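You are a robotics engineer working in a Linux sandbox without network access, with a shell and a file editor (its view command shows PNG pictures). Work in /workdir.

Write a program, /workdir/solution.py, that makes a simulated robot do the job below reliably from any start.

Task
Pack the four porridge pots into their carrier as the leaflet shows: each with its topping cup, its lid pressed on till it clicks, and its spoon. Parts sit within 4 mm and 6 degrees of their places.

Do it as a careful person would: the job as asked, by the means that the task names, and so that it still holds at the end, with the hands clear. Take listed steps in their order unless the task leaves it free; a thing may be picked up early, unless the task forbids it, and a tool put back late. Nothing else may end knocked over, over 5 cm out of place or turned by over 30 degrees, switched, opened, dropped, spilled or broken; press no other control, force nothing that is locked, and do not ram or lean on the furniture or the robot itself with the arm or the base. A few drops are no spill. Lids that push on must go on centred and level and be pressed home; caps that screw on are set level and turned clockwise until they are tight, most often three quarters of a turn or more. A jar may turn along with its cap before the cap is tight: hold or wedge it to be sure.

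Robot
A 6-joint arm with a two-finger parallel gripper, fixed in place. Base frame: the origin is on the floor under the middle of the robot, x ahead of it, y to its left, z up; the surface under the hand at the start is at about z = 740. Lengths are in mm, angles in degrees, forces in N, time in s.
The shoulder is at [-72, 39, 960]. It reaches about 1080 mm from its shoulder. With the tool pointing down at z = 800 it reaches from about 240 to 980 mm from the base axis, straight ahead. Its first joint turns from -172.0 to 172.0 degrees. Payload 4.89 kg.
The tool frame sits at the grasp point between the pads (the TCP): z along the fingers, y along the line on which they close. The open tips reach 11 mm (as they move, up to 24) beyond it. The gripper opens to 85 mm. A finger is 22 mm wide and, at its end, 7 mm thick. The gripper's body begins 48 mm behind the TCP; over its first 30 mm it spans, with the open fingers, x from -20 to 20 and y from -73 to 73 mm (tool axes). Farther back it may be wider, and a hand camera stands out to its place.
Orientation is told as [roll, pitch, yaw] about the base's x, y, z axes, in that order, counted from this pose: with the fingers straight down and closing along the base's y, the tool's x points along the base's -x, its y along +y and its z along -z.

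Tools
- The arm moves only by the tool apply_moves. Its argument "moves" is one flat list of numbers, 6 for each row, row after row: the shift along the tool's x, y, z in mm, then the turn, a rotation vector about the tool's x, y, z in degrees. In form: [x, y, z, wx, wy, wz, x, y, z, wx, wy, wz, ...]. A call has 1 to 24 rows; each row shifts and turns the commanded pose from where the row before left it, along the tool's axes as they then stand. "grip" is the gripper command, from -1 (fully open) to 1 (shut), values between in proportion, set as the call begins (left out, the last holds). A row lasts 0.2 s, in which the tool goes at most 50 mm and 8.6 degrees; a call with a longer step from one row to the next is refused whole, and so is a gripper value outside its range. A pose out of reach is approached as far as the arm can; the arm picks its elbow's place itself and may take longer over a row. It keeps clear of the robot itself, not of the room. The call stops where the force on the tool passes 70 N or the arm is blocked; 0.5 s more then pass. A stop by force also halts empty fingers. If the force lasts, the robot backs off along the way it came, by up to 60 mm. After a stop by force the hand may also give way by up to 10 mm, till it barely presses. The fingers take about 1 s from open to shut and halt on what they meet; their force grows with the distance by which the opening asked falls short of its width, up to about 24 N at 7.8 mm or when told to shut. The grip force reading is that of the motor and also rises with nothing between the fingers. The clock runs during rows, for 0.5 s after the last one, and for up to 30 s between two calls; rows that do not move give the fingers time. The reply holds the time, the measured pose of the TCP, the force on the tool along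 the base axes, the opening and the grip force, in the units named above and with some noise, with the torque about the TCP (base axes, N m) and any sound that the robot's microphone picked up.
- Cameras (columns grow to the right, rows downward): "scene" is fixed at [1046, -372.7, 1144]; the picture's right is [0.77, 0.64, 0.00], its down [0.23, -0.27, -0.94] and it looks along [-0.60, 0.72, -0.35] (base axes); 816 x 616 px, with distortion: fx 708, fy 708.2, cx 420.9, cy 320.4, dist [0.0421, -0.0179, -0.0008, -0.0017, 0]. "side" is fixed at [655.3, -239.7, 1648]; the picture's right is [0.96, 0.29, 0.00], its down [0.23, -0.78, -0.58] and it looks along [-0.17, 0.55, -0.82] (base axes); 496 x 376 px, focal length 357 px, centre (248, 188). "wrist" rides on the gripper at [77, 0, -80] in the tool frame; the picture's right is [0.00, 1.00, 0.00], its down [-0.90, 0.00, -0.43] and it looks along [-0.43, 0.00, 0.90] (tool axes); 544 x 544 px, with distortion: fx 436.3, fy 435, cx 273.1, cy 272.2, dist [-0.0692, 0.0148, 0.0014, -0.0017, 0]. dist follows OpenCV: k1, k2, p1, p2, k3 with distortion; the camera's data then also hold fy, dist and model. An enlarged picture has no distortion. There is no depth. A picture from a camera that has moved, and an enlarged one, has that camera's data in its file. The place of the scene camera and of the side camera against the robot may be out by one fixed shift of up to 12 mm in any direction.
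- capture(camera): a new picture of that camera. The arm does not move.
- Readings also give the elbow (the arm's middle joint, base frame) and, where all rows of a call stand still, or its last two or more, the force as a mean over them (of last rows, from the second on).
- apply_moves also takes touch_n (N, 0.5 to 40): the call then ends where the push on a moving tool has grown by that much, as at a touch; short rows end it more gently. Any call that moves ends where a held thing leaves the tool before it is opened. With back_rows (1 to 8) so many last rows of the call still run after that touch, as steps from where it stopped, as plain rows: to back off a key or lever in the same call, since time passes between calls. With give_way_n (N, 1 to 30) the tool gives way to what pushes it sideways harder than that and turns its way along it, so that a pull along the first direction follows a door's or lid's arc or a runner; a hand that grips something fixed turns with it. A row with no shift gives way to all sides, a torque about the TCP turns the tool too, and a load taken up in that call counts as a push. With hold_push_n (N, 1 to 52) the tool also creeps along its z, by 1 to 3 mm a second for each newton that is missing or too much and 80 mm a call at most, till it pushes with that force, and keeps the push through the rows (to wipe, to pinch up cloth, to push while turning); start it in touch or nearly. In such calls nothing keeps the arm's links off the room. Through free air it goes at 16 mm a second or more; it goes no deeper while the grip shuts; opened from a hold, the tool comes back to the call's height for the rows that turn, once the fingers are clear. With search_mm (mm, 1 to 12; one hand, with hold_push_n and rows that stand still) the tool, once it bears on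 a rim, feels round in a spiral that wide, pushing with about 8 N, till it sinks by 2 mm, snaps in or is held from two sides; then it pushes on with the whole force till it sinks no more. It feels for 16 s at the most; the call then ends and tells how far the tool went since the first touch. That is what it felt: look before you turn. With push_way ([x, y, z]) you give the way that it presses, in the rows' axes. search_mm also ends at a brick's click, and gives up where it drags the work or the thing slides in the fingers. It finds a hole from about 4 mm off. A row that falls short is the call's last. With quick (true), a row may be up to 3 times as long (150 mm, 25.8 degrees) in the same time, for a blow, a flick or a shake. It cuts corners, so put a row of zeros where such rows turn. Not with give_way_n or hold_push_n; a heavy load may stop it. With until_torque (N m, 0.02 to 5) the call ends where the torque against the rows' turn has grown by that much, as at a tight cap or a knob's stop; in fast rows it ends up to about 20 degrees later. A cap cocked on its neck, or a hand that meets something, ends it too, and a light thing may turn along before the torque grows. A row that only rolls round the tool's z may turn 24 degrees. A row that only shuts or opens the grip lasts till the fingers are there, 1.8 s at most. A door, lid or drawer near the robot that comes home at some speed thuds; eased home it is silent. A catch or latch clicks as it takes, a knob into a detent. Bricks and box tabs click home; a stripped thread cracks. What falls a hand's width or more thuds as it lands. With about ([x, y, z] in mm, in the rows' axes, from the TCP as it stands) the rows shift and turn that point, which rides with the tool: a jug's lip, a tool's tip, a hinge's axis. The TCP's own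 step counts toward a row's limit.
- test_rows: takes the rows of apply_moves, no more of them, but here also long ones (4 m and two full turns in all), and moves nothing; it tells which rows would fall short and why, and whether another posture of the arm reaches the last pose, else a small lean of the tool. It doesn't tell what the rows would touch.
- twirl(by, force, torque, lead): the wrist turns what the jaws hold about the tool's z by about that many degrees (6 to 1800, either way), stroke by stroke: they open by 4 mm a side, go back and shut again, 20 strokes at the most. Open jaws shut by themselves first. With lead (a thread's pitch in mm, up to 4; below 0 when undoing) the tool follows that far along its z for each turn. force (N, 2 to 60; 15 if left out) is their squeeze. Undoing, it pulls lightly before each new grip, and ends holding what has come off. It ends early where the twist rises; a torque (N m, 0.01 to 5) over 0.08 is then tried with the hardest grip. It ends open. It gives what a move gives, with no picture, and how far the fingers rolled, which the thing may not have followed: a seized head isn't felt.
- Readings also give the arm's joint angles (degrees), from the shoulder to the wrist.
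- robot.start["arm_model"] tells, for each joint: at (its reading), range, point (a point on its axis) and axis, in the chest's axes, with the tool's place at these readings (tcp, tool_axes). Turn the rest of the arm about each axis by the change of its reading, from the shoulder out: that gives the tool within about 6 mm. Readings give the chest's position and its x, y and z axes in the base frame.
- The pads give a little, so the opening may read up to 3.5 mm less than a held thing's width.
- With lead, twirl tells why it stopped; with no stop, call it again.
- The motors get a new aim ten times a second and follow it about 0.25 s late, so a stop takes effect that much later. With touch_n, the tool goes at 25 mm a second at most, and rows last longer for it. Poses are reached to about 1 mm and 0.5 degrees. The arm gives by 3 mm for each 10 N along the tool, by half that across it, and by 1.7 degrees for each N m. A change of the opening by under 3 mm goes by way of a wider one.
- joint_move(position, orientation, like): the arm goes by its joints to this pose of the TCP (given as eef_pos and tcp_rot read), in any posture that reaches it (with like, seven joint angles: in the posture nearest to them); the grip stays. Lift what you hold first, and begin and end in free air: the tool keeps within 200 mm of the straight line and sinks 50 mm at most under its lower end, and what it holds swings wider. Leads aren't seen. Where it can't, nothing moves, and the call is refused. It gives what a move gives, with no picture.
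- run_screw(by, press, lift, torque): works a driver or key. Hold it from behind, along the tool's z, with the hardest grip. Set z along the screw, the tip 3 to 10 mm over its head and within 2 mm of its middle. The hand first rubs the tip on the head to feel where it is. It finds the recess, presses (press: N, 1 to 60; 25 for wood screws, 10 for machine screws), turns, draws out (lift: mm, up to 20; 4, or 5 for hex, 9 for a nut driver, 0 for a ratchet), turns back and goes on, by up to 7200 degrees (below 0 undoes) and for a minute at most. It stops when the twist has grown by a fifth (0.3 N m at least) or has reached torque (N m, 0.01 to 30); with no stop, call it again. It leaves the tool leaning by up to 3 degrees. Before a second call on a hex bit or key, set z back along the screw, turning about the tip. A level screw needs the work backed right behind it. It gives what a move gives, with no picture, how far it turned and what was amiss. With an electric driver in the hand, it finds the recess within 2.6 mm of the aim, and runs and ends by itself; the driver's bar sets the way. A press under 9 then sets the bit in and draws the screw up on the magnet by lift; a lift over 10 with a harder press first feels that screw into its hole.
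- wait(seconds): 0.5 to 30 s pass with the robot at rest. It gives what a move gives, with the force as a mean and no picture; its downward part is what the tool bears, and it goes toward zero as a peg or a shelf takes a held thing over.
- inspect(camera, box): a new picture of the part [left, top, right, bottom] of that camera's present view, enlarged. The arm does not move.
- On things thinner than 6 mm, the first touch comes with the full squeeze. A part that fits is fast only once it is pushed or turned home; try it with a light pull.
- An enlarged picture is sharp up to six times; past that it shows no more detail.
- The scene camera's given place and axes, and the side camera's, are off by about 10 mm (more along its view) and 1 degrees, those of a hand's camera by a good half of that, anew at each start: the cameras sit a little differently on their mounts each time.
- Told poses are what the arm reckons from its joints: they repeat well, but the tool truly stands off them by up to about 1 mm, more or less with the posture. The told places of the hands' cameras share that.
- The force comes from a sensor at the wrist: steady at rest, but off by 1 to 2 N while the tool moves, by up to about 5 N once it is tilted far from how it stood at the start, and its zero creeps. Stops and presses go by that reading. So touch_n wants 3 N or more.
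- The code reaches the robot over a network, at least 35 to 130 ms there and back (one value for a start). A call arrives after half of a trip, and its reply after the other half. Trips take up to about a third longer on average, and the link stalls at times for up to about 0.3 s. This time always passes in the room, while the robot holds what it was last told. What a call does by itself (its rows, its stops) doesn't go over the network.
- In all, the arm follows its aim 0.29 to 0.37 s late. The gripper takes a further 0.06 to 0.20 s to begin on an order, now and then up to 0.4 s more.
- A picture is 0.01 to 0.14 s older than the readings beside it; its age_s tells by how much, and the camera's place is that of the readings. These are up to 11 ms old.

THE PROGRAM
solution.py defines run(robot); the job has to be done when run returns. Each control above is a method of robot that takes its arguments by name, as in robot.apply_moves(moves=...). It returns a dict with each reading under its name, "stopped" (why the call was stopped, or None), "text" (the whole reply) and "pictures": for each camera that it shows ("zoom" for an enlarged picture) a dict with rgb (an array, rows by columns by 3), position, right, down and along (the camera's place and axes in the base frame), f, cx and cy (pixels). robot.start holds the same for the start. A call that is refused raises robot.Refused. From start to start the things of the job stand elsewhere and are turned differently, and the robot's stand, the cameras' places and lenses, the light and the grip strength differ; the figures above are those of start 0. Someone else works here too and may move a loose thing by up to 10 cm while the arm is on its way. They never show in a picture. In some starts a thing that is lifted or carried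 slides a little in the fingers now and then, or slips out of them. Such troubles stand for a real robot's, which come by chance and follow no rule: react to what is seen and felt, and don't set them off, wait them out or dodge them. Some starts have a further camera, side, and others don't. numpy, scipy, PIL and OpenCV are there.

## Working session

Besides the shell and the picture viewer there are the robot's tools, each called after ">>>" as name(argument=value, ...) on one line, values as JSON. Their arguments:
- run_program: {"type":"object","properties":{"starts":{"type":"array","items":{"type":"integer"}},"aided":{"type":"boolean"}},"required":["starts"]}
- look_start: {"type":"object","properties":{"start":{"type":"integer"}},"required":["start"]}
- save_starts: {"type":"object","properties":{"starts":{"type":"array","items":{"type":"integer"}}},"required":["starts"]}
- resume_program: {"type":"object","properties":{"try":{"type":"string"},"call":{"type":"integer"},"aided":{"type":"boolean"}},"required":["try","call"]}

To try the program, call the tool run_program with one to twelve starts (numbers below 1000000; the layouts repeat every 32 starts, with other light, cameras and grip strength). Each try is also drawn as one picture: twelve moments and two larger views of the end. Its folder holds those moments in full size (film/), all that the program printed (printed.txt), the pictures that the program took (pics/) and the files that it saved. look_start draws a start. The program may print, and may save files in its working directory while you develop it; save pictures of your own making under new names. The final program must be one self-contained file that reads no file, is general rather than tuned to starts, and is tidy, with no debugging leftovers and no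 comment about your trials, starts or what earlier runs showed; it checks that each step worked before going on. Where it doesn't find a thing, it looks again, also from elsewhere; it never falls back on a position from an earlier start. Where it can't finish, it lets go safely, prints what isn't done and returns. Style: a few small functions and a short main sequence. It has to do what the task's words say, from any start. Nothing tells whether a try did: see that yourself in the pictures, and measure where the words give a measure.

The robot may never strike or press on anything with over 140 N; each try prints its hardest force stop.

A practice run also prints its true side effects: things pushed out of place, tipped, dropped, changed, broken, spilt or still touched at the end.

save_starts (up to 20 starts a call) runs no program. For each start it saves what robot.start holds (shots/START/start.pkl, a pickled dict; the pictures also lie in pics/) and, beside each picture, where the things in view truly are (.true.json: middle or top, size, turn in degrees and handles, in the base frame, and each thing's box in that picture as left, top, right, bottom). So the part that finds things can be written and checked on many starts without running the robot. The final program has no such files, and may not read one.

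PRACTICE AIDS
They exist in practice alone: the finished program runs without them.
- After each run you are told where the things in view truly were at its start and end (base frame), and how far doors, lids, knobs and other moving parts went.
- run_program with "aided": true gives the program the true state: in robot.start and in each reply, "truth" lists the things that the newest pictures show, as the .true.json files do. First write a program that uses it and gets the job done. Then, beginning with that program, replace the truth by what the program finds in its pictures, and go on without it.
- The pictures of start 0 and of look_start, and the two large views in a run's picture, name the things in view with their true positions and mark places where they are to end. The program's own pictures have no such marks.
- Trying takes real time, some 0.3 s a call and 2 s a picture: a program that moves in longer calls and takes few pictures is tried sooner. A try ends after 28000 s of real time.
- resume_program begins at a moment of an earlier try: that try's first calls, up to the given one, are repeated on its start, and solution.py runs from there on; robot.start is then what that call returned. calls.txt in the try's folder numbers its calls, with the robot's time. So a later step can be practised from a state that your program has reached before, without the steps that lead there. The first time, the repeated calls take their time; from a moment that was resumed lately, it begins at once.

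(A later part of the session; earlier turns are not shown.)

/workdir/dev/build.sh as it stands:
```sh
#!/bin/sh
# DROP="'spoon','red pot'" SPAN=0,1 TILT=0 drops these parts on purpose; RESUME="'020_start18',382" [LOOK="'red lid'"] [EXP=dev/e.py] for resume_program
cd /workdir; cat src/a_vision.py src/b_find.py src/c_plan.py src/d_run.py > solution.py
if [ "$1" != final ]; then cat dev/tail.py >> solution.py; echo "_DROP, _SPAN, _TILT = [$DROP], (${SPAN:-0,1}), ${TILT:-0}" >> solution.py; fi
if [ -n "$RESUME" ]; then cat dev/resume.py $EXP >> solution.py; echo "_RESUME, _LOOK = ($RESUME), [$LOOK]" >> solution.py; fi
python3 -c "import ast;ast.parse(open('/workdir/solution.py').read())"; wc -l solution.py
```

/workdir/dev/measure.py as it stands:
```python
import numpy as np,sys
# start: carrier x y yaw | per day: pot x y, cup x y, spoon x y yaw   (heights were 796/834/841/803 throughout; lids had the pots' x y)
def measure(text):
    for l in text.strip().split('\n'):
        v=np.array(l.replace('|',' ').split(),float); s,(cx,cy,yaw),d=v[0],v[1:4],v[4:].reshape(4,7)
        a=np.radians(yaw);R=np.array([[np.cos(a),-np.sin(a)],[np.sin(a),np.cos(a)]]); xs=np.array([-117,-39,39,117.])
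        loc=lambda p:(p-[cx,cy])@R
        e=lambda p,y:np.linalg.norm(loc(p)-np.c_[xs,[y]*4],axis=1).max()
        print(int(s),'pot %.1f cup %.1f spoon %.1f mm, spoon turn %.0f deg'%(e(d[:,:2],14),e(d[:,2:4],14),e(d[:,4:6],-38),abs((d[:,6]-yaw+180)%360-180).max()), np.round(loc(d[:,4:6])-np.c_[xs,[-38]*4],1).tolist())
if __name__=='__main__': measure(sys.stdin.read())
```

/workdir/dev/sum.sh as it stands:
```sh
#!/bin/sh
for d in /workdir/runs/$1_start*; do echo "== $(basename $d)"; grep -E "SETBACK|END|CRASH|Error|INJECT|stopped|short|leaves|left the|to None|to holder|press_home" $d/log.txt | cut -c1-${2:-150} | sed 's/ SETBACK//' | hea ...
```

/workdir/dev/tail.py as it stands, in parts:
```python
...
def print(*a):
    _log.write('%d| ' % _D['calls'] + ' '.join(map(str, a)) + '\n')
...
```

```bash
cd /workdir; sh dev/sum.sh 034; python3 dev/t30.py 034 | cut -c1-125; for d in runs/034_start*; do echo $d snaps $(grep -c "snap" $d/log.txt) lowerFalse $(grep -c "lower False" $d/log.txt); done; grep -h "mv {'touch_n': 4}" runs/034*/log.txt | cut -c1-110 | tail -20
```

```text
== 034_start110
286| END packed 16 cpu 41
== 034_start112
75| plan blue pot z 49 lean 105 w 52 slant 21/17 roll 22/-105 stretch 774/738 to None tilt 88 cpu 1.9
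303| END packed 16 cpu 52
== 034_start67
50|    mv {} [306.4, 638.5, 855.8] F [-0.3, -1.0, -0.8] w 0.0 stopped in row 5: the held thing left the tool; the commanded pose is now the measured o
51| the yellow pot slipped out of the fingers
66|    mv {} [445.9, 685.5, 887.2] F [-0.9, 0.4, 4.9] w 0.0 stopped in row 7: the held thing left the tool; the commanded pose is now the measured one
67| the yellow pot slipped out of the fingers
75| plan yellow pot z 41 lean 60 w 52 slant 24/60 roll 158/-47 stretch 696/757 to None tilt 0 cpu 2.3
349| END packed 16 cpu 77
== 034_start76
80| plan green pot z 32 lean 45 w 52 slant 31/45 roll -7/-12 stretch 794/366 to None tilt 0 cpu 2.5
316| END packed 16 cpu 61
== 034_start84
43| plan green pot z 32 lean 45 w 52 slant 32/45 roll -16/-13 stretch 788/334 to None tilt 0 cpu 3.2
94| plan yellow pot z 41 lean 60 w 52 slant 40/60 roll -105/-131 stretch 451/472 to None tilt 0 cpu 3.0
313| END packed 16 cpu 55
== 034_start90
273| END packed 16 cpu 41
34_start110 228 red tilt 0 off [-0.6 -1.1] | est off [ 0.5 1.2 -0. ] tilt 0.7 | lean 0 1 [-0.3 -1.6 -0.4]
34_start110 246 yellow tilt 0 off [-1.   0.6] | est off [ 0.7 -0.1 0. ] tilt 0.2 | lean 0 1 [-0.6 -0.6 -0.4]
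34_start110 262 green tilt 0 off [-0.1  0.6] | est off [-0.3 -0.5 0. ] tilt 0.7 | lean 0 1 [-0.4 -0.2 -0.1]
34_start110 279 blue tilt 3 off [0.8 3.2] | est off [-1.8 -1.8 0.1] tilt 3.1 | lean 0 1 [-0.  -0.6 -0.1]
34_start110 285 blue tilt 0 off [-0.  -0.2] | est off [-0.1 1.3 0.1] tilt 0.8 | lean 0 1 [-0.  -0.6 -0.1]
34_start112 250 red tilt 0 off [-0.1 -1.6] | est off [-0.4 -0.6 -0. ] tilt 0.6 | lean 0 1 [ 0.4 -0.3  0.7]
34_start112 265 yellow tilt 0 off [-0.9 -2.1] | est off [-0.8 -0.4 -0. ] tilt 0.3 | lean 0 1 [-1.2 -0.4  0.5]
34_start112 280 green tilt 0 off [-0.5 -1.4] | est off [-0.7 -0.3 0. ] tilt 0.3 | lean 0 1 [ 0.2 -0.5  0.3]
34_start112 296 blue tilt 2 off [-0.6  1.5] | est off [1.3 1.5 0. ] tilt 2.4 | lean 0 1 [-0.4  0.5  0. ]
34_start112 302 blue tilt 0 off [-0.8 -1.6] | est off [-0.3 -0.9 -0. ] tilt 0.7 | lean 0 1 [-0.4  0.5  0. ]
034_start67 301 red tilt 0 off [ 2.2 -1.4] | est off [ 0. -1. -0.1] tilt 1.0 | lean 0 1 [ 0.6 -0.5  0.3]
034_start67 316 yellow tilt 0 off [ 0.5 -0.1] | est off [0.6 0.6 0. ] tilt 0.6 | lean 0 1 [-0.4  0.9  0.1]
034_start67 332 green tilt 0 off [0.3 0.1] | est off [0.4 0.4 0. ] tilt 0.7 | lean 0 1 [-0.   0.7  0.2]
034_start67 348 blue tilt 0 off [ 0.2 -1.2] | est off [-0.2 -0.2 0. ] tilt 0.2 | lean 0 1 [-0.7 -0.4  0.3]
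034_start76 269 red tilt 0 off [-1.2  2. ] | est off [0. 0.1 0.1] tilt 0.2 | lean 0 1 [-0.7  0.4  3.5]
034_start76 285 yellow tilt 0 off [-0.5  2.9] | est off [0.6 0.3 0.1] tilt 0.4 | lean 0 1 [-1.  -0.1 -0.4]
034_start76 299 green tilt 0 off [-0.8  1.3] | est off [-0.5 0.4 0. ] tilt 0.3 | lean 0 1 [-0.8 -0.6 -0.2]
034_start76 315 blue tilt 0 off [-0.2  1.9] | est off [0.6 0.3 0.1] tilt 0.0 | lean 0 1 [-1.1  0.   0. ]
034_start84 265 red tilt 0 off [-1.2 -0.9] | est off [-0.1 0.2 0. ] tilt 0.3 | lean 0 1 [-0.1  0.3  1.5]
034_start84 281 yellow tilt 0 off [-0.7 -1.6] | est off [-0.7 -0.3 0. ] tilt 0.5 | lean 0 1 [-0.3 -0.4  0.1]
034_start84 296 green tilt 0 off [-0.  -0.8] | est off [-0.2 -0.4 0. ] tilt 0.4 | lean 0 1 [ 0.1 -0.   0.4]
034_start84 312 blue tilt 0 off [ 0.1 -0.9] | est off [-0.4 -0.5 -0. ] tilt 1.2 | lean 0 1 [ 0.7 -0.2  2.7]
034_start90 227 red tilt 0 off [ 0.2 -0.1] | est off [ 0.1 -0.1 0. ] tilt 0.5 | lean 0 1 [-0.7 -0.3 -0.5]
034_start90 243 yellow tilt 0 off [0. 0.] | est off [0.1 0.1 0. ] tilt 0.7 | lean 0 1 [-0.7 -0.   0.4]
034_start90 258 green tilt 1 off [ 0.5 -0.7] | est off [-0.6 0.5 -0. ] tilt 1.6 | lean 0 1 [ 0.   0.7 -0.5]
034_start90 272 blue tilt 0 off [0.6 1. ] | est off [0.5 0. 0. ] tilt 0.7 | lean 0 1 [-0.6  0.4 -0.1]
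runs/034_start110 snaps 4 lowerFalse 0
runs/034_start112 snaps 4 lowerFalse 0
runs/034_start67 snaps 4 lowerFalse 0
runs/034_start76 snaps 4 lowerFalse 0
runs/034_start84 snaps 4 lowerFalse 0
runs/034_start90 snaps 4 lowerFalse 0
281|    mv {'touch_n': 4} [423.7, 635.9, 871.8] F [-0.4, 0.3, 0.3] w 22.1
87|    mv {'touch_n': 4} [840.1, 317.6, 783.9] F [0.2, -0.2, 0.4] w 51.5
298|    mv {'touch_n': 4} [626.9, 429.1, 871.3] F [0.1, 0.2, 0.1] w 22.1
89|    mv {'touch_n': 4} [697.8, 392.6, 800.4] F [1.2, -2.6, 3.1] w 51.7
91|    mv {'touch_n': 4} [436.8, 494.4, 789.4] F [-0.7, 2.1, 1.3] w 51.3
54|    mv {'touch_n': 4} [436.3, 455.3, 788.7] F [-1.4, 3.3, -2.5] w 51.2
105|    mv {'touch_n': 4} [505.0, 443.6, 794.6] F [-2.0, -0.5, 2.7] w 51.7
```

```bash
cd /workdir && grep -E "^(4[6-9]|5[0-9]|6[0-9]|7[0-5])\|" runs/034_start67/log.txt | cut -c1-200; python3 - <<'EOF'
import cv2,numpy as np,glob
fs=[f for f in sorted(glob.glob('/workdir/runs/034_start67/o0*.jpg')) if 60<=int(f[-7:-4])<=71]
print([f[-7:-4] for f in fs])
ims=[cv2.resize(cv2.imread(f),(440,440)) for f in fs[:3]]
cv2.imwrite('/workdir/view/a.png',np.hstack(ims))
EOF
```

```text
46|    fit yellow pot 4 0.78 by [-0.3 -0.   0.6] 0.1 ERR [0.6 1.1 1.2] tilt 0/0
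46|    fit yellow pot 1 0.76 by [-0.1  0.  -0.1] 0.0 ERR [0.5 1.1 1.1] tilt 0/0
46| examine yellow pot 0.4 cpu 0.2
47|    mv {'touch_n': 5} [306.8, 638.6, 821.3] F [0.1, -0.8, -0.1] w 71.8
48|    fit yellow pot 5 0.77 by [-0.3 -0.1  0.3] 0.0 ERR [0.4 1.2 0.8] tilt 0/0
48|    fit yellow pot 1 0.82 by [-0.2 -0.1  0.1] 0.1 ERR [0.2 1.2 0.9] tilt 0/0
48| examine yellow pot 0.2 cpu 0.2
49|    mv {'grip': 1.0} [306.8, 638.6, 821.6] F [0.0, -0.7, 0.1] w 57.4
50|    mv {} [306.4, 638.5, 855.8] F [-0.3, -1.0, -0.8] w 0.0 stopped in row 5: the held thing left the tool; the commanded pose is now the measured one
51| SETBACK the yellow pot slipped out of the fingers
51| Setback: the yellow pot slipped out of the fingers.
57| spot yellow pot sure [321.7 625.6 782.5] tilt 0 ERR [0.7 0.6 0.5] tilt 0/0 cpu 0.3
59|    fit None carrier 1 0.87 by [ 0. -0. -0.] 0.0 ERR [0.5 1.1 0.5] tilt 0/0
59| search_carrier [463.5 645.1 756.5] cpu 0.3
59| plan yellow pot z 58 lean 12 w 57 slant 12/12 roll -13/-41 stretch 631/728 to carrier tilt 0 cpu 0.2
61|    fit yellow pot 4 0.78 by [0.2 0.  0.3] 0.0 ERR [0.8 0.7 0.9] tilt 0/0
61|    fit yellow pot 1 0.84 by [ 0.2  0.1 -0.1] 0.2 ERR [1.  0.8 0.8] tilt 0/0
61| examine yellow pot 0.2 cpu 0.2
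62|    mv {'touch_n': 5} [322.1, 626.1, 820.6] F [-0.5, -1.0, -0.6] w 72.6
63|    fit yellow pot 5 0.78 by [-0.1  0.   0.4] 0.0 ERR [0.7 0.8 0.9] tilt 0/0
63|    fit yellow pot 1 0.78 by [-0.1  0.1 -0.1] 0.0 ERR [0.6 0.9 0.9] tilt 0/0
63| examine yellow pot 0.2 cpu 0.2
64|    mv {'grip': 1.0} [322.0, 626.1, 821.0] F [-0.9, -0.5, -0.3] w 57.4
66|    mv {} [445.9, 685.5, 887.2] F [-0.9, 0.4, 4.9] w 0.0 stopped in row 7: the held thing left the tool; the commanded pose is now the measured one
67| SETBACK the yellow pot slipped out of the fingers
67| Setback: the yellow pot slipped out of the fingers.
73| spot yellow pot sure [452.7 692.9 791.9] tilt 61 ERR [-1.3  0.9 -3.1] tilt 61/61 cpu 7.5
75|    fit None carrier 1 0.84 by [-0.1 -0.  -0. ] 0.0 ERR [0.4 1.  0.5] tilt 0/0
75| search_carrier [463.4 645.  756.5] cpu 0.4
75| plan yellow pot z 41 lean 60 w 52 slant 24/60 roll 158/-47 stretch 696/757 to None tilt 0 cpu 2.3
['061', '063', '069', '071']
```

View /workdir/view/a.png

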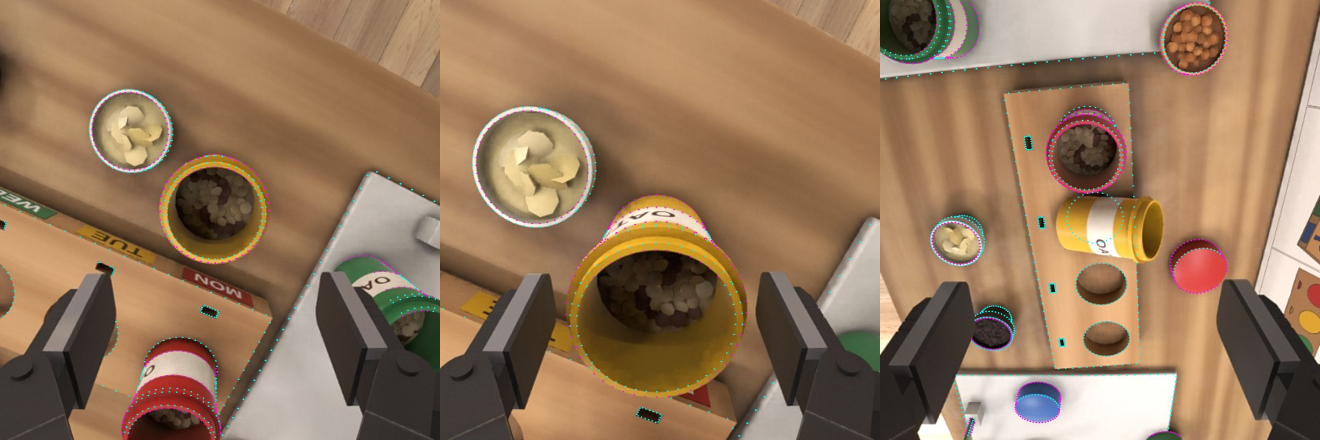

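```bash
cd /workdir && sh dev/build.sh final && python3 -B -c "import solution" && rm -rf src_v5 && cp -r src src_v5 && cp solution.py src_v5/final.py && grep -c "dev tail" solution.py; sed -n '/def sight_load/,/def check_seat/p;/^def straighten/,/^def attempt/p' solution.py
```

```text
1492 solution.py
0
    def sight_load(self, view):
        """Measure how the part sits in the fingers: it can slide along the pads and turn between them,
        and a spoon that has slid down to their tips can swing aside."""
        part, across, tips = self.arm.load, abs(self.arm.grip[1, :3]), self.arm.hand @ shift(Z * tip_length(0))
        spread, fits = np.r_[2.5 - 1.8 * across, 0.8 + 3 * across], []
        for swing, slide in product((0, -8, 8, -16, 16) if part.shape is SPOON else (0,), (0, 7, 14, 21)):
            guess = part.at(tips @ turn(X * swing) @ inverse(tips) @ shift(Z * -slide) @ part.pose)
            support = fit(guess, [view], spread * (2 if swing else 1), WIDE, self.others(part))
            fits.append((support - 0.06 * bool(swing or slide), guess.pose))
        part.pose = max(fits, key=lambda pair: pair[0])[1]
        self.arm.hold(part)

    def check_seat(self, part):
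def straighten(scene, spoon, grasp):
    """A spoon may rock over against the wall of its slot; a pinch on the top of its bowl stands it upright."""
    for _ in range(3):
        if scene.in_seat(spoon, 6) and not scene.in_seat(spoon, 1.6):
            pinch = shift(Z * 24) @ scene.seat(spoon).pose @ grasp.tool
            scene.travel(pinch @ shift(Z * -40), 22)
            scene.arm.glide(pinch, 4, touch_n=4)
            scene.arm.open_to(0)
            scene.arm.release()
            scene.check_seat(spoon)


def pack(scene, part):
    """Bring a part to its seat, with new grips on the way where it lies badly."""
    if part.pose is None:
        raise Setback(f"the {part} wasn't found")
    for _ in range(6):
        if scene.in_seat(part):
            if part.shape is not LID or press_home(scene, part):
                return scene.packed.append(part)
            scene.search(part)
        grasp, place = approach(scene, part)
        take(scene, part, grasp)
        put(scene, place)
        if place.host is not scene.seat(part).host:
            scene.search(part)
            continue
        scene.check_seat(part)
        if part.shape is SPOON:
            straighten(scene, part, grasp)
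    raise Setback(f"the {part} didn't get to its place")


def attempt(scene, part):
```

>>> run_program(starts=[116,117,118,119,120,121,122,123,124,125,126,127])

```text
start 116: the program ran to its end; ended at 725 s after 339 calls; force stops 0; side effects: none; picture: runs/035_start116/film.png
truly, at the start (base frame, mm): pot carrier middle [534.0, 573.0, 756.0], turned -45.0 degrees; porridge pot middle [401.0, 489.0, 782.0], turned -72.0 degrees; hazelnut cup middle [266.0, 707.0, 764.0], turned 48.0 degrees; porridge spoon middle [248.0, 641.0, 804.0], turned -45.0 degrees; porridge pot middle [393.0, 597.0, 767.0], turned -129.0 degrees; chocolate cup middle [820.0, 231.0, 754.0], turned 111.0 degrees; porridge spoon middle [177.0, 712.0, 804.0], turned -45.0 degrees; porridge pot middle [317.0, 980.0, 787.0], turned -180.0 degrees; raspberry cup middle [70.0, 794.0, 754.0], turned 142.0 degrees; porridge spoon middle [607.0, 288.0, 804.0], turned -44.0 degrees; porridge pot middle [405.0, 844.0, 792.0], turned -168.0 degrees; banana cup middle [713.0, 410.0, 764.0], turned 112.0 degrees; porridge spoon middle [679.0, 218.0, 804.0], turned -44.0 degrees; pot lid middle [766.0, 506.0, 760.0], turned 48.0 degrees; pot lid middle [717.0, 133.0, 755.0], turned -116.0 degrees; pot lid middle [888.0, 403.0, 760.0], turned 77.0 degrees
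truly, at the end (base frame, mm): pot carrier middle [534.0, 573.0, 756.0], turned -45.0 degrees; porridge pot middle [461.0, 666.0, 796.0], turned -57.0 degrees; hazelnut cup middle [460.0, 666.0, 834.0], turned 23.0 degrees; porridge spoon middle [425.0, 629.0, 803.0], turned -45.0 degrees; porridge pot middle [516.0, 612.0, 796.0], turned 37.0 degrees; chocolate cup middle [516.0, 612.0, 834.0], turned 146.0 degrees; porridge spoon middle [480.0, 574.0, 803.0], turned -45.0 degrees; porridge pot middle [572.0, 556.0, 796.0], turned 145.0 degrees; raspberry cup middle [572.0, 556.0, 834.0], turned 97.0 degrees; porridge spoon middle [535.0, 520.0, 803.0], turned -46.0 degrees; porridge pot middle [626.0, 500.0, 796.0], turned 117.0 degrees; banana cup middle [626.0, 499.0, 834.0], turned 117.0 degrees; porridge spoon middle [590.0, 463.0, 803.0], turned -45.0 degrees; pot lid middle [461.0, 666.0, 841.0], turned 73.0 degrees; pot lid middle [516.0, 612.0, 841.0], turned -71.0 degrees; pot lid middle [572.0, 556.0, 841.0], turned 82.0 degrees

start 117: the program ran to its end; ended at 717 s after 346 calls; force stops 0; side effects: none; picture: runs/035_start117/film.png
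truly, at the start (base frame, mm): pot carrier middle [392.0, 573.0, 756.0], turned -45.0 degrees; porridge pot middle [404.0, 723.0, 782.0], turned -78.0 degrees; hazelnut cup middle [306.0, 920.0, 754.0], turned 66.0 degrees; porridge spoon middle [103.0, 645.0, 804.0], turned -42.0 degrees; porridge pot middle [98.0, 941.0, 782.0], turned 17.0 degrees; chocolate cup middle [575.0, 333.0, 764.0], turned -106.0 degrees; porridge spoon middle [30.0, 712.0, 804.0], turned -42.0 degrees; porridge pot middle [-56.0, 760.0, 787.0], turned 72.0 degrees; raspberry cup middle [217.0, 585.0, 754.0], turned 154.0 degrees; porridge spoon middle [462.0, 256.0, 804.0], turned -43.0 degrees; porridge pot middle [278.0, 477.0, 782.0], turned -175.0 degrees; banana cup middle [338.0, 388.0, 754.0], turned -154.0 degrees; porridge spoon middle [535.0, 188.0, 804.0], turned -43.0 degrees; pot lid middle [740.0, 484.0, 750.0], turned -135.0 degrees; pot lid middle [736.0, 351.0, 760.0], turned -120.0 degrees; pot lid middle [572.0, 566.0, 750.0], turned 79.0 degrees
truly, at the end (base frame, mm): pot carrier middle [392.0, 573.0, 756.0], turned -45.0 degrees; porridge pot middle [320.0, 667.0, 796.0], turned -83.0 degrees; hazelnut cup middle [320.0, 667.0, 834.0], turned 101.0 degrees; porridge spoon middle [283.0, 630.0, 803.0], turned -45.0 degrees; porridge pot middle [375.0, 612.0, 796.0], turned 22.0 degrees; chocolate cup middle [375.0, 613.0, 834.0], turned -71.0 degrees; porridge spoon middle [339.0, 575.0, 803.0], turned -44.0 degrees; porridge pot middle [430.0, 556.0, 796.0], turned 27.0 degrees; raspberry cup middle [431.0, 555.0, 834.0], turned 130.0 degrees; porridge spoon middle [394.0, 520.0, 803.0], turned -44.0 degrees; porridge pot middle [485.0, 501.0, 796.0],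 turned 180.0 degrees; banana cup middle [485.0, 501.0, 834.0], turned -160.0 degrees; porridge spoon middle [448.0, 464.0, 803.0], turned -45.0 degrees; pot lid middle [320.0, 667.0, 841.0], turned -100.0 degrees; pot lid middle [375.0, 612.0, 841.0], turned -85.0 degrees; pot lid middle [430.0, 556.0, 841.0], turned 94.0 degrees
Setback: the green spoon slipped out of the fingers.

start 118: the program ran to its end; ended at 630 s after 318 calls; force stops 0; side effects: none; picture: runs/035_start118/film.png
truly, at the start (base frame, mm): pot carrier middle [358.0, 543.0, 756.0], turned -42.0 degrees; porridge pot middle [229.0, 923.0, 782.0], turned 74.0 degrees; hazelnut cup middle [-58.0, 738.0, 759.0], turned 170.0 degrees; porridge spoon middle [71.0, 606.0, 804.0], turned -45.0 degrees; porridge pot middle [37.0, 774.0, 792.0], turned -81.0 degrees; chocolate cup middle [709.0, 400.0, 754.0], turned -130.0 degrees; porridge spoon middle [1.0, 677.0, 804.0], turned -45.0 degrees; porridge pot middle [166.0, 788.0, 792.0], turned -55.0 degrees; raspberry cup middle [232.0, 481.0, 754.0], turned -2.0 degrees; porridge spoon middle [425.0, 252.0, 804.0], turned -45.0 degrees; porridge pot middle [455.0, 608.0, 782.0], turned 66.0 degrees; banana cup middle [373.0, 308.0, 761.0], turned -1.0 degrees; porridge spoon middle [496.0, 182.0, 804.0], turned -45.0 degrees; pot lid middle [402.0, 190.0, 750.0], turned 136.0 degrees; pot lid middle [482.0, 282.0, 760.0], turned -49.0 degrees; pot lid middle [622.0, 161.0, 750.0], turned -40.0 degrees
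truly, at the end (base frame, mm): pot carrier middle [358.0, 543.0, 756.0], turned -42.0 degrees; porridge pot middle [283.0, 632.0, 796.0], turned 61.0 degrees; hazelnut cup middle [283.0, 632.0, 834.0], turned 138.0 degrees; porridge spoon middle [245.0, 595.0, 803.0], turned -42.0 degrees; porridge pot middle [339.0, 580.0, 796.0], turned -73.0 degrees; chocolate cup middle [340.0, 581.0, 834.0], turned -102.0 degrees; porridge spoon middle [306.0, 542.0, 803.0], turned -43.0 degrees; porridge pot middle [397.0, 527.0, 796.0], turned -77.0 degrees; raspberry cup middle [397.0, 527.0, 834.0], turned -13.0 degrees; porridge spoon middle [362.0, 490.0, 803.0], turned -43.0 degrees; porridge pot middle [455.0, 475.0, 796.0], turned 63.0 degrees; banana cup middle [456.0, 475.0, 834.0], turned -17.0 degrees; porridge spoon middle [420.0, 436.0, 803.0], turned -42.0 degrees; pot lid middle [283.0, 632.0, 841.0], turned -106.0 degrees; pot lid middle [339.0, 580.0, 841.0], turned 48.0 degrees; pot lid middle [397.0, 527.0, 841.0], turned -2.0 degrees
Setback: the blue lid slipped out of the fingers.

start 119: the program ran to its end; ended at 724 s after 360 calls; force stops 0; side effects: none; picture: runs/035_start119/film.png
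truly, at the start (base frame, mm): pot carrier middle [583.0, 551.0, 756.0], turned -45.0 degrees; porridge pot middle [272.0, 881.0, 782.0], turned 40.0 degrees; hazelnut cup middle [458.0, 454.0, 754.0], turned -40.0 degrees; porridge spoon middle [283.0, 606.0, 804.0], turned -45.0 degrees; porridge pot middle [134.0, 735.0, 787.0], turned -24.0 degrees; chocolate cup middle [763.0, 260.0, 764.0], turned 166.0 degrees; porridge spoon middle [213.0, 677.0, 804.0], turned -45.0 degrees; porridge pot middle [390.0, 721.0, 792.0], turned 47.0 degrees; raspberry cup middle [190.0, 806.0, 754.0], turned 59.0 degrees; porridge spoon middle [637.0, 252.0, 804.0], turned -45.0 degrees; porridge pot middle [385.0, 537.0, 782.0], turned 54.0 degrees; banana cup middle [522.0, 341.0, 754.0], turned 86.0 degrees; porridge spoon middle [708.0, 182.0, 804.0], turned -45.0 degrees; pot lid middle [654.0, 333.0, 760.0], turned 51.0 degrees; pot lid middle [768.0, 108.0, 755.0], turned 117.0 degrees; pot lid middle [923.0, 377.0, 757.0], turned 171.0 degrees
truly, at the end (base frame, mm): pot carrier middle [583.0, 551.0, 756.0], turned -45.0 degrees; porridge pot middle [511.0, 645.0, 796.0], turned 14.0 degrees; hazelnut cup middle [511.0, 645.0, 834.0], turned -35.0 degrees; porridge spoon middle [474.0, 608.0, 803.0], turned -46.0 degrees; porridge pot middle [565.0, 589.0, 796.0], turned -20.0 degrees; chocolate cup middle [565.0, 589.0, 834.0], turned -179.0 degrees; porridge spoon middle [529.0, 552.0, 803.0], turned -45.0 degrees; porridge pot middle [621.0, 532.0, 796.0], turned 43.0 degrees; raspberry cup middle [621.0, 532.0, 834.0], turned 14.0 degrees; porridge spoon middle [583.0, 497.0, 803.0], turned -45.0 degrees; porridge pot middle [675.0, 479.0, 796.0], turned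 -3.0 degrees; banana cup middle [676.0, 479.0, 834.0], turned 91.0 degrees; porridge spoon middle [638.0, 442.0, 803.0], turned -46.0 degrees; pot lid middle [511.0, 645.0, 841.0], turned 106.0 degrees; pot lid middle [565.0, 589.0, 841.0], turned -178.0 degrees; pot lid middle [621.0, 532.0, 841.0], turned 146.0 degrees
Setback: the green pot slipped out of the fingers.
Setback: the blue pot wasn't between the fingers.
Setback: the yellow spoon slipped out of the fingers.

start 120: the program ran to its end; ended at 789 s after 372 calls; force stops 0; side effects: none; picture: runs/035_start120/film.png
truly, at the start (base frame, mm): pot carrier middle [341.0, 453.0, 756.0], turned 149.0 degrees; porridge pot middle [426.0, 610.0, 782.0], turned -98.0 degrees; hazelnut cup middle [178.0, 696.0, 764.0], turned -161.0 degrees; porridge spoon middle [105.0, 610.0, 804.0], turned -47.0 degrees; porridge pot middle [170.0, 821.0, 792.0], turned 29.0 degrees; chocolate cup middle [603.0, 472.0, 760.0], turned 176.0 degrees; porridge spoon middle [37.0, 683.0, 804.0], turned -47.0 degrees; porridge pot middle [204.0, 950.0, 783.0], turned 105.0 degrees; raspberry cup middle [24.0, 786.0, 759.0], turned -131.0 degrees; porridge spoon middle [493.0, 243.0, 804.0], turned -44.0 degrees; porridge pot middle [347.0, 866.0, 767.0], turned 124.0 degrees; banana cup middle [563.0, 576.0, 754.0], turned 171.0 degrees; porridge spoon middle [564.0, 173.0, 804.0], turned -44.0 degrees; pot lid middle [780.0, 431.0, 750.0], turned 104.0 degrees; pot lid middle [699.0, 167.0, 750.0], turned 16.0 degrees; pot lid middle [797.0, 321.0, 757.0], turned -44.0 degrees
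truly, at the end (base frame, mm): pot carrier middle [341.0, 453.0, 756.0], turned 149.0 degrees; porridge pot middle [433.0, 380.0, 796.0], turned -119.0 degrees; hazelnut cup middle [433.0, 380.0, 834.0], turned 168.0 degrees; porridge spoon middle [460.0, 424.0, 803.0], turned 149.0 degrees; porridge pot middle [366.0, 421.0, 796.0], turned -43.0 degrees; chocolate cup middle [366.0, 421.0, 834.0], turned 173.0 degrees; porridge spoon middle [395.0, 465.0, 803.0], turned 149.0 degrees; porridge pot middle [301.0, 462.0, 796.0], turned 53.0 degrees; raspberry cup middle [301.0, 462.0, 834.0], turned -122.0 degrees; porridge spoon middle [328.0, 505.0, 803.0], turned 148.0 degrees; porridge pot middle [233.0, 502.0, 796.0], turned -13.0 degrees; banana cup middle [233.0, 502.0, 834.0], turned -170.0 degrees; porridge spoon middle [261.0, 546.0, 803.0], turned 149.0 degrees; pot lid middle [433.0, 380.0, 841.0], turned 143.0 degrees; pot lid middle [366.0, 421.0, 841.0], turned 35.0 degrees; pot lid middle [301.0, 462.0, 841.0], turned -5.0 degrees
Setback: the blue pot slipped out of the fingers.
Setback: the blue spoon slipped out of the fingers.

start 121: the program ran to its end; ended at 598 s after 297 calls; force stops 0; side effects: none; picture: runs/035_start121/film.png
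truly, at the start (base frame, mm): pot carrier middle [392.0, 503.0, 756.0], turned -45.0 degrees; porridge pot middle [148.0, 673.0, 792.0], turned -169.0 degrees; hazelnut cup middle [265.0, 413.0, 754.0], turned 23.0 degrees; porridge spoon middle [93.0, 569.0, 804.0], turned -46.0 degrees; porridge pot middle [277.0, 884.0, 767.0], turned -59.0 degrees; chocolate cup middle [351.0, 369.0, 754.0], turned 72.0 degrees; porridge spoon middle [24.0, 642.0, 804.0], turned -46.0 degrees; porridge pot middle [57.0, 805.0, 787.0], turned 84.0 degrees; raspberry cup middle [168.0, 568.0, 764.0], turned -3.0 degrees; porridge spoon middle [460.0, 217.0, 804.0], turned -45.0 degrees; porridge pot middle [235.0, 735.0, 792.0], turned 52.0 degrees; banana cup middle [455.0, 304.0, 764.0], turned 123.0 degrees; porridge spoon middle [531.0, 146.0, 804.0], turned -45.0 degrees; pot lid middle [470.0, 587.0, 750.0], turned 102.0 degrees; pot lid middle [682.0, 215.0, 760.0], turned -22.0 degrees; pot lid middle [759.0, 356.0, 750.0], turned -68.0 degrees
truly, at the end (base frame, mm): pot carrier middle [392.0, 503.0, 756.0], turned -45.0 degrees; porridge pot middle [321.0, 595.0, 796.0], turned 176.0 degrees; hazelnut cup middle [321.0, 595.0, 834.0], turned 28.0 degrees; porridge spoon middle [284.0, 559.0, 803.0], turned -44.0 degrees; porridge pot middle [376.0, 541.0, 796.0], turned 84.0 degrees; chocolate cup middle [376.0, 541.0, 834.0], turned 76.0 degrees; porridge spoon middle [338.0, 504.0, 803.0], turned -45.0 degrees; porridge pot middle [430.0, 485.0, 796.0], turned 40.0 degrees; raspberry cup middle [430.0, 486.0, 834.0], turned 13.0 degrees; porridge spoon middle [393.0, 449.0, 803.0], turned -45.0 degrees; porridge pot middle [485.0, 431.0, 796.0], turned 67.0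 degrees; banana cup middle [485.0, 431.0, 834.0], turned 148.0 degrees; porridge spoon middle [448.0, 393.0, 803.0], turned -45.0 degrees; pot lid middle [321.0, 595.0, 841.0], turned -163.0 degrees; pot lid middle [376.0, 541.0, 841.0], turned 23.0 degrees; pot lid middle [430.0, 485.0, 841.0], turned 37.0 degrees

start 122: the program ran to its end; ended at 606 s after 292 calls; force stops 0; side effects: none; picture: runs/035_start122/film.png
truly, at the start (base frame, mm): pot carrier middle [755.0, -286.0, 756.0], turned -134.0 degrees; porridge pot middle [759.0, 28.0, 782.0], turned 58.0 degrees; hazelnut cup middle [729.0, -167.0, 754.0], turned -138.0 degrees; porridge spoon middle [818.0, -1.0, 804.0], turned -135.0 degrees; porridge pot middle [964.0, -152.0, 792.0], turned 89.0 degrees; chocolate cup middle [421.0, -621.0, 754.0], turned 171.0 degrees; porridge spoon middle [889.0, 70.0, 804.0], turned -135.0 degrees; porridge pot middle [1039.0, -6.0, 792.0], turned -55.0 degrees; raspberry cup middle [977.0, 147.0, 754.0], turned -71.0 degrees; porridge spoon middle [445.0, -366.0, 804.0], turned -134.0 degrees; porridge pot middle [899.0, -74.0, 792.0], turned -52.0 degrees; banana cup middle [674.0, -93.0, 754.0], turned 137.0 degrees; porridge spoon middle [376.0, -438.0, 804.0], turned -134.0 degrees; pot lid middle [891.0, -314.0, 750.0], turned 62.0 degrees; pot lid middle [599.0, -265.0, 750.0], turned -7.0 degrees; pot lid middle [606.0, -685.0, 750.0], turned 38.0 degrees
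truly, at the end (base frame, mm): pot carrier middle [755.0, -286.0, 756.0], turned -134.0 degrees; porridge pot middle [847.0, -212.0, 796.0], turned 44.0 degrees; hazelnut cup middle [847.0, -211.0, 834.0], turned -92.0 degrees; porridge spoon middle [810.0, -175.0, 803.0], turned -134.0 degrees; porridge pot middle [793.0, -267.0, 796.0], turned 106.0 degrees; chocolate cup middle [794.0, -267.0, 834.0], turned -153.0 degrees; porridge spoon middle [755.0, -232.0, 803.0], turned -134.0 degrees; porridge pot middle [738.0, -323.0, 796.0], turned -50.0 degrees; raspberry cup middle [738.0, -323.0, 834.0], turned -75.0 degrees; porridge spoon middle [701.0, -287.0, 803.0], turned -134.0 degrees; porridge pot middle [684.0, -380.0, 796.0], turned -76.0 degrees; banana cup middle [684.0, -380.0, 834.0], turned 123.0 degrees; porridge spoon middle [647.0, -344.0, 803.0], turned -134.0 degrees; pot lid middle [847.0, -212.0, 841.0], turned -22.0 degrees; pot lid middle [793.0, -267.0, 841.0], turned 9.0 degrees; pot lid middle [738.0, -323.0, 841.0], turned 53.0 degrees

start 123: the program ran to its end; ended at 623 s after 301 calls; force stops 0; side effects: none; picture: runs/035_start123/film.png
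truly, at the start (base frame, mm): pot carrier middle [500.0, 476.0, 756.0], turned -135.0 degrees; porridge pot middle [350.0, 523.0, 782.0], turned -62.0 degrees; hazelnut cup middle [76.0, 733.0, 754.0], turned 108.0 degrees; porridge spoon middle [248.0, 570.0, 804.0], turned -45.0 degrees; porridge pot middle [251.0, 848.0, 787.0], turned 152.0 degrees; chocolate cup middle [716.0, 48.0, 759.0], turned 63.0 degrees; porridge spoon middle [177.0, 641.0, 804.0], turned -45.0 degrees; porridge pot middle [371.0, 887.0, 782.0], turned -66.0 degrees; raspberry cup middle [428.0, 747.0, 764.0], turned 92.0 degrees; porridge spoon middle [601.0, 193.0, 804.0], turned -41.0 degrees; porridge pot middle [295.0, 630.0, 792.0], turned 171.0 degrees; banana cup middle [613.0, 267.0, 764.0], turned -25.0 degrees; porridge spoon middle [676.0, 126.0, 804.0], turned -41.0 degrees; pot lid middle [697.0, 341.0, 760.0], turned 111.0 degrees; pot lid middle [895.0, 255.0, 757.0], turned -17.0 degrees; pot lid middle [880.0, 412.0, 750.0], turned 10.0 degrees
truly, at the end (base frame, mm): pot carrier middle [500.0, 476.0, 756.0], turned -135.0 degrees; porridge pot middle [593.0, 549.0, 796.0], turned -78.0 degrees; hazelnut cup middle [593.0, 549.0, 834.0], turned 62.0 degrees; porridge spoon middle [557.0, 586.0, 803.0], turned -135.0 degrees; porridge pot middle [538.0, 495.0, 796.0], turned 66.0 degrees; chocolate cup middle [538.0, 495.0, 834.0], turned 77.0 degrees; porridge spoon middle [501.0, 531.0, 803.0], turned -135.0 degrees; porridge pot middle [481.0, 439.0, 796.0], turned -91.0 degrees; raspberry cup middle [481.0, 439.0, 834.0], turned 77.0 degrees; porridge spoon middle [445.0, 475.0, 803.0], turned -135.0 degrees; porridge pot middle [426.0, 385.0, 796.0],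 turned 146.0 degrees; banana cup middle [427.0, 385.0, 834.0], turned 0.0 degrees; porridge spoon middle [390.0, 420.0, 803.0], turned -135.0 degrees; pot lid middle [593.0, 549.0, 841.0], turned 126.0 degrees; pot lid middle [538.0, 495.0, 841.0], turned -62.0 degrees; pot lid middle [481.0, 439.0, 841.0], turned 25.0 degrees

start 124: the program ran to its end; ended at 805 s after 388 calls; force stops 0; side effects: none; picture: runs/035_start124/film.png
truly, at the start (base frame, mm): pot carrier middle [463.0, 503.0, 756.0], turned -45.0 degrees; porridge pot middle [114.0, 548.0, 782.0], turned 8.0 degrees; hazelnut cup middle [311.0, 350.0, 754.0], turned -82.0 degrees; porridge spoon middle [177.0, 570.0, 804.0], turned -45.0 degrees; porridge pot middle [325.0, 486.0, 782.0], turned -34.0 degrees; chocolate cup middle [839.0, 371.0, 754.0], turned -134.0 degrees; porridge spoon middle [107.0, 641.0, 804.0], turned -45.0 degrees; porridge pot middle [306.0, 873.0, 782.0], turned -111.0 degrees; raspberry cup middle [220.0, 496.0, 760.0], turned -28.0 degrees; porridge spoon middle [531.0, 217.0, 804.0], turned -45.0 degrees; porridge pot middle [228.0, 753.0, 792.0], turned 172.0 degrees; banana cup middle [389.0, 402.0, 754.0], turned -113.0 degrees; porridge spoon middle [602.0, 146.0, 804.0], turned -45.0 degrees; pot lid middle [668.0, 375.0, 760.0], turned 58.0 degrees; pot lid middle [593.0, 266.0, 760.0], turned 155.0 degrees; pot lid middle [730.0, 130.0, 750.0], turned 134.0 degrees
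truly, at the end (base frame, mm): pot carrier middle [463.0, 503.0, 756.0], turned -45.0 degrees; porridge pot middle [390.0, 595.0, 796.0], turned 13.0 degrees; hazelnut cup middle [390.0, 595.0, 834.0], turned -68.0 degrees; porridge spoon middle [354.0, 558.0, 803.0], turned -45.0 degrees; porridge pot middle [446.0, 541.0, 796.0], turned 1.0 degrees; chocolate cup middle [446.0, 540.0, 834.0], turned -109.0 degrees; porridge spoon middle [410.0, 503.0, 803.0], turned -45.0 degrees; porridge pot middle [501.0, 486.0, 796.0], turned -136.0 degrees; raspberry cup middle [501.0, 486.0, 834.0], turned -104.0 degrees; porridge spoon middle [465.0, 448.0, 803.0], turned -44.0 degrees; porridge pot middle [556.0, 431.0, 796.0], turned 138.0 degrees; banana cup middle [556.0, 431.0, 834.0], turned -138.0 degrees; porridge spoon middle [519.0, 393.0, 803.0], turned -45.0 degrees; pot lid middle [390.0, 595.0, 841.0], turned 83.0 degrees; pot lid middle [446.0, 541.0, 841.0], turned 180.0 degrees; pot lid middle [501.0, 486.0, 841.0], turned 99.0 degrees
Setback: the raspberry cup wasn't between the fingers.
Setback: the chocolate cup wasn't found.
Setback: the chocolate cup wasn't found.
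Setback: the chocolate cup wasn't found.

start 125: the program ran to its end; ended at 638 s after 303 calls; force stops 0; side effects: none; picture: runs/035_start125/film.png
truly, at the start (base frame, mm): pot carrier middle [534.0, 432.0, 756.0], turned -45.0 degrees; porridge pot middle [607.0, 503.0, 782.0], turned -68.0 degrees; hazelnut cup middle [161.0, 693.0, 759.0], turned 170.0 degrees; porridge spoon middle [241.0, 509.0, 804.0], turned -45.0 degrees; porridge pot middle [479.0, 740.0, 782.0], turned -126.0 degrees; chocolate cup middle [859.0, 353.0, 754.0], turned -143.0 degrees; porridge spoon middle [170.0, 579.0, 804.0], turned -45.0 degrees; porridge pot middle [294.0, 710.0, 792.0], turned 172.0 degrees; raspberry cup middle [260.0, 372.0, 754.0], turned 17.0 degrees; porridge spoon middle [596.0, 139.0, 804.0], turned -44.0 degrees; porridge pot middle [499.0, 633.0, 782.0], turned 77.0 degrees; banana cup middle [413.0, 261.0, 754.0], turned -91.0 degrees; porridge spoon middle [668.0, 70.0, 804.0], turned -44.0 degrees; pot lid middle [682.0, 453.0, 750.0], turned 47.0 degrees; pot lid middle [747.0, 7.0, 750.0], turned 150.0 degrees; pot lid middle [702.0, 260.0, 760.0], turned 41.0 degrees
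truly, at the end (base frame, mm): pot carrier middle [534.0, 432.0, 756.0], turned -45.0 degrees; porridge pot middle [461.0, 525.0, 796.0], turned -53.0 degrees; hazelnut cup middle [461.0, 526.0, 834.0], turned 129.0 degrees; porridge spoon middle [425.0, 488.0, 803.0], turned -45.0 degrees; porridge pot middle [517.0, 469.0, 796.0], turned -100.0 degrees; chocolate cup middle [517.0, 469.0, 834.0], turned -97.0 degrees; porridge spoon middle [480.0, 433.0, 803.0], turned -45.0 degrees; porridge pot middle [571.0, 415.0, 796.0], turned 146.0 degrees; raspberry cup middle [571.0, 414.0, 834.0], turned 22.0 degrees; porridge spoon middle [535.0, 378.0, 803.0], turned -45.0 degrees; porridge pot middle [627.0, 359.0, 796.0], turned 62.0 degrees; banana cup middle [627.0, 359.0, 834.0], turned -96.0 degrees; porridge spoon middle [590.0, 323.0, 803.0], turned -46.0 degrees; pot lid middle [461.0, 525.0, 841.0], turned -109.0 degrees; pot lid middle [517.0, 469.0, 841.0], turned 115.0 degrees; pot lid middle [571.0, 415.0, 841.0], turned 9.0 degrees
Setback: the chocolate cup wasn't between the fingers.
Setback: the green lid wasn't between the fingers.

start 126: the program ran to its end; ended at 846 s after 393 calls; force stops 0; side effects: none; picture: runs/035_start126/film.png
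truly, at the start (base frame, mm): pot carrier middle [604.0, 446.0, 756.0], turned 41.0 degrees; porridge pot middle [457.0, 472.0, 782.0], turned 103.0 degrees; hazelnut cup middle [257.0, 855.0, 754.0], turned -151.0 degrees; porridge spoon middle [283.0, 606.0, 804.0], turned -45.0 degrees; porridge pot middle [472.0, 904.0, 767.0], turned 147.0 degrees; chocolate cup middle [764.0, 83.0, 754.0], turned -135.0 degrees; porridge spoon middle [213.0, 677.0, 804.0], turned -45.0 degrees; porridge pot middle [386.0, 689.0, 792.0], turned 161.0 degrees; raspberry cup middle [255.0, 561.0, 754.0], turned -110.0 degrees; porridge spoon middle [637.0, 234.0, 804.0], turned -41.0 degrees; porridge pot middle [413.0, 532.0, 767.0], turned 46.0 degrees; banana cup middle [963.0, 536.0, 754.0], turned -36.0 degrees; porridge spoon middle [713.0, 169.0, 804.0], turned -41.0 degrees; pot lid middle [768.0, 216.0, 760.0], turned -128.0 degrees; pot lid middle [684.0, 329.0, 760.0], turned 93.0 degrees; pot lid middle [944.0, 283.0, 750.0], turned -76.0 degrees
truly, at the end (base frame, mm): pot carrier middle [604.0, 446.0, 756.0], turned 41.0 degrees; porridge pot middle [505.0, 381.0, 796.0], turned 93.0 degrees; hazelnut cup middle [505.0, 380.0, 834.0], turned 170.0 degrees; porridge spoon middle [541.0, 341.0, 803.0], turned 40.0 degrees; porridge pot middle [566.0, 432.0, 796.0], turned -120.0 degrees; chocolate cup middle [566.0, 432.0, 834.0], turned -103.0 degrees; porridge spoon middle [599.0, 393.0, 803.0], turned 41.0 degrees; porridge pot middle [624.0, 482.0, 796.0], turned 133.0 degrees; raspberry cup middle [625.0, 483.0, 834.0], turned 72.0 degrees; porridge spoon middle [658.0, 443.0, 803.0], turned 41.0 degrees; porridge pot middle [683.0, 534.0, 796.0],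 turned 176.0 degrees; banana cup middle [683.0, 535.0, 834.0], turned -133.0 degrees; porridge spoon middle [718.0, 495.0, 803.0], turned 41.0 degrees; pot lid middle [505.0, 381.0, 841.0], turned -127.0 degrees; pot lid middle [566.0, 432.0, 841.0], turned 84.0 degrees; pot lid middle [624.0, 482.0, 841.0], turned -134.0 degrees

start 127: the program ran to its end; ended at 578 s after 303 calls; force stops 0; side effects: none; picture: runs/035_start127/film.png
truly, at the start (base frame, mm): pot carrier middle [375.0, 489.0, 756.0], turned -36.0 degrees; porridge pot middle [312.0, 865.0, 787.0], turned -31.0 degrees; hazelnut cup middle [-29.0, 712.0, 754.0], turned -42.0 degrees; porridge spoon middle [142.0, 606.0, 804.0], turned -45.0 degrees; porridge pot middle [36.0, 783.0, 782.0], turned 173.0 degrees; chocolate cup middle [762.0, 245.0, 754.0], turned -46.0 degrees; porridge spoon middle [71.0, 677.0, 804.0], turned -45.0 degrees; porridge pot middle [154.0, 891.0, 787.0], turned -54.0 degrees; raspberry cup middle [294.0, 970.0, 754.0], turned -168.0 degrees; porridge spoon middle [498.0, 252.0, 804.0], turned -46.0 degrees; porridge pot middle [474.0, 637.0, 782.0], turned -48.0 degrees; banana cup middle [405.0, 272.0, 754.0], turned 141.0 degrees; porridge spoon middle [568.0, 181.0, 804.0], turned -46.0 degrees; pot lid middle [667.0, 467.0, 760.0], turned 70.0 degrees; pot lid middle [666.0, 162.0, 757.0], turned -142.0 degrees; pot lid middle [612.0, 294.0, 760.0], turned 36.0 degrees
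truly, at the end (base frame, mm): pot carrier middle [375.0, 489.0, 756.0], turned -36.0 degrees; porridge pot middle [289.0, 569.0, 796.0], turned -16.0 degrees; hazelnut cup middle [289.0, 569.0, 834.0], turned -48.0 degrees; porridge spoon middle [257.0, 528.0, 803.0], turned -36.0 degrees; porridge pot middle [352.0, 524.0, 796.0], turned -173.0 degrees; chocolate cup middle [352.0, 525.0, 834.0], turned -11.0 degrees; porridge spoon middle [322.0, 481.0, 803.0], turned -36.0 degrees; porridge pot middle [415.0, 478.0, 796.0], turned -30.0 degrees; raspberry cup middle [416.0, 478.0, 834.0], turned -164.0 degrees; porridge spoon middle [385.0, 435.0, 803.0], turned -36.0 degrees; porridge pot middle [477.0, 433.0, 796.0], turned -64.0 degrees; banana cup middle [477.0, 433.0, 834.0], turned -175.0 degrees; porridge spoon middle [448.0, 390.0, 803.0], turned -35.0 degrees; pot lid middle [289.0, 569.0, 841.0], turned 94.0 degrees; pot lid middle [352.0, 524.0, 841.0], turned -98.0 degrees; pot lid middle [415.0, 478.0, 841.0], turned 50.0 degrees
```

```bash
cd /workdir; sed -i 's/e(d\[:,4:6\],-38)/e(d[:,4:6],-37.05)/; s/, np.round(loc.*$/)/' dev/measure.py && python3 dev/measure.py <<'EOF'
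116 534 573 -45|461 666 460 666 425 629 -45|516 612 516 612 480 574 -45|572 556 572 556 535 520 -46|626 500 626 499 590 463 -45
117 392 573 -45|320 667 320 667 283 630 -45|375 612 375 613 339 575 -44|430 556 431 555 394 520 -44|485 501 485 501 448 464 -45
118 358 543 -42|283 632 283 632 245 595 -42|339 580 340 581 306 542 -43|397 527 397 527 362 490 -43|455 475 456 475 420 436 -42
119 583 551 -45|511 645 511 645 474 608 -46|565 589 565 589 529 552 -45|621 532 621 532 583 497 -45|675 479 676 479 638 442 -46
120 341 453 149|433 380 433 380 460 424 149|366 421 366 421 395 465 149|301 462 301 462 328 505 148|233 502 233 502 261 546 149
121 392 503 -45|321 595 321 595 284 559 -44|376 541 376 541 338 504 -45|430 485 430 486 393 449 -45|485 431 485 431 448 393 -45
122 755 -286 -134|847 -212 847 -211 810 -175 -134|793 -267 794 -267 755 -232 -134|738 -323 738 -323 701 -287 -134|684 -380 684 -380 647 -344 -134
123 500 476 -135|593 549 593 549 557 586 -135|538 495 538 495 501 531 -135|481 439 481 439 445 475 -135|426 385 427 385 390 420 -135
124 463 503 -45|390 595 390 595 354 558 -45|446 541 446 540 410 503 -45|501 486 501 486 465 448 -44|556 431 556 431 519 393 -45
125 534 432 -45|461 525 461 526 425 488 -45|517 469 517 469 480 433 -45|571 415 571 414 535 378 -45|627 359 627 359 590 323 -46
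126 604 446 41|505 381 505 380 541 341 40|566 432 566 432 599 393 41|624 482 625 483 658 443 41|683 534 683 535 718 495 41
127 375 489 -36|289 569 289 569 257 528 -36|352 524 352 525 322 481 -36|415 478 416 478 385 435 -36|477 433 477 433 448 390 -35
EOF
ls runs/035_start124/pics | grep wrist.png | cut -c1-3 | tr '\n' ' '
```

```text
116 pot 1.6 cup 1.6 spoon 1.2 mm, spoon turn 1 deg
117 pot 1.7 cup 2.6 spoon 1.0 mm, spoon turn 1 deg
118 pot 2.6 cup 2.6 spoon 1.8 mm, spoon turn 1 deg
119 pot 1.6 cup 1.6 spoon 1.5 mm, spoon turn 1 deg
120 pot 1.3 cup 1.3 spoon 1.6 mm, spoon turn 1 deg
121 pot 1.9 cup 1.9 spoon 1.2 mm, spoon turn 1 deg
122 pot 1.1 cup 2.0 spoon 1.3 mm, spoon turn 0 deg
123 pot 2.0 cup 1.6 spoon 1.3 mm, spoon turn 0 deg
124 pot 0.9 cup 0.9 spoon 1.6 mm, spoon turn 1 deg
125 pot 0.8 cup 1.4 spoon 0.5 mm, spoon turn 1 deg
126 pot 1.9 cup 1.7 spoon 1.4 mm, spoon turn 1 deg
127 pot 1.7 cup 1.8 spoon 1.6 mm, spoon turn 1 deg
000 002 005 007 011 014 016 018 021 023 026 028 031 033 036 039 041 044 046 049 051 054 056 059 061 064 066 072 081 083 086 090 099 101 103 109 117 119 122 127 135 138 140 144 152 155 157 161 164 166 168 170 173 178 186 188 190 196 203 206 208 210 212 214 216 218 220 223 225 227 230 232 234 236 238 240 242 244 246 249 251 253 255 257 260 262 264 266 268 270 272 275 277 279 281 283 285 290 297 299 301 306 313 315 317 323 330 332 334 338 346 348 350 354 362 364 366 370 378 380 382 386 393 396 398 402 409 411 413 418 425 431 
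```

>>> save_starts(starts=[124,125])

```text
shots/124: start.pkl, pics/000_scene.true.json, pics/000_wrist.true.json, pics/000_side.true.json
shots/125: start.pkl, pics/000_scene.true.json, pics/000_wrist.true.json, pics/000_side.true.json
```

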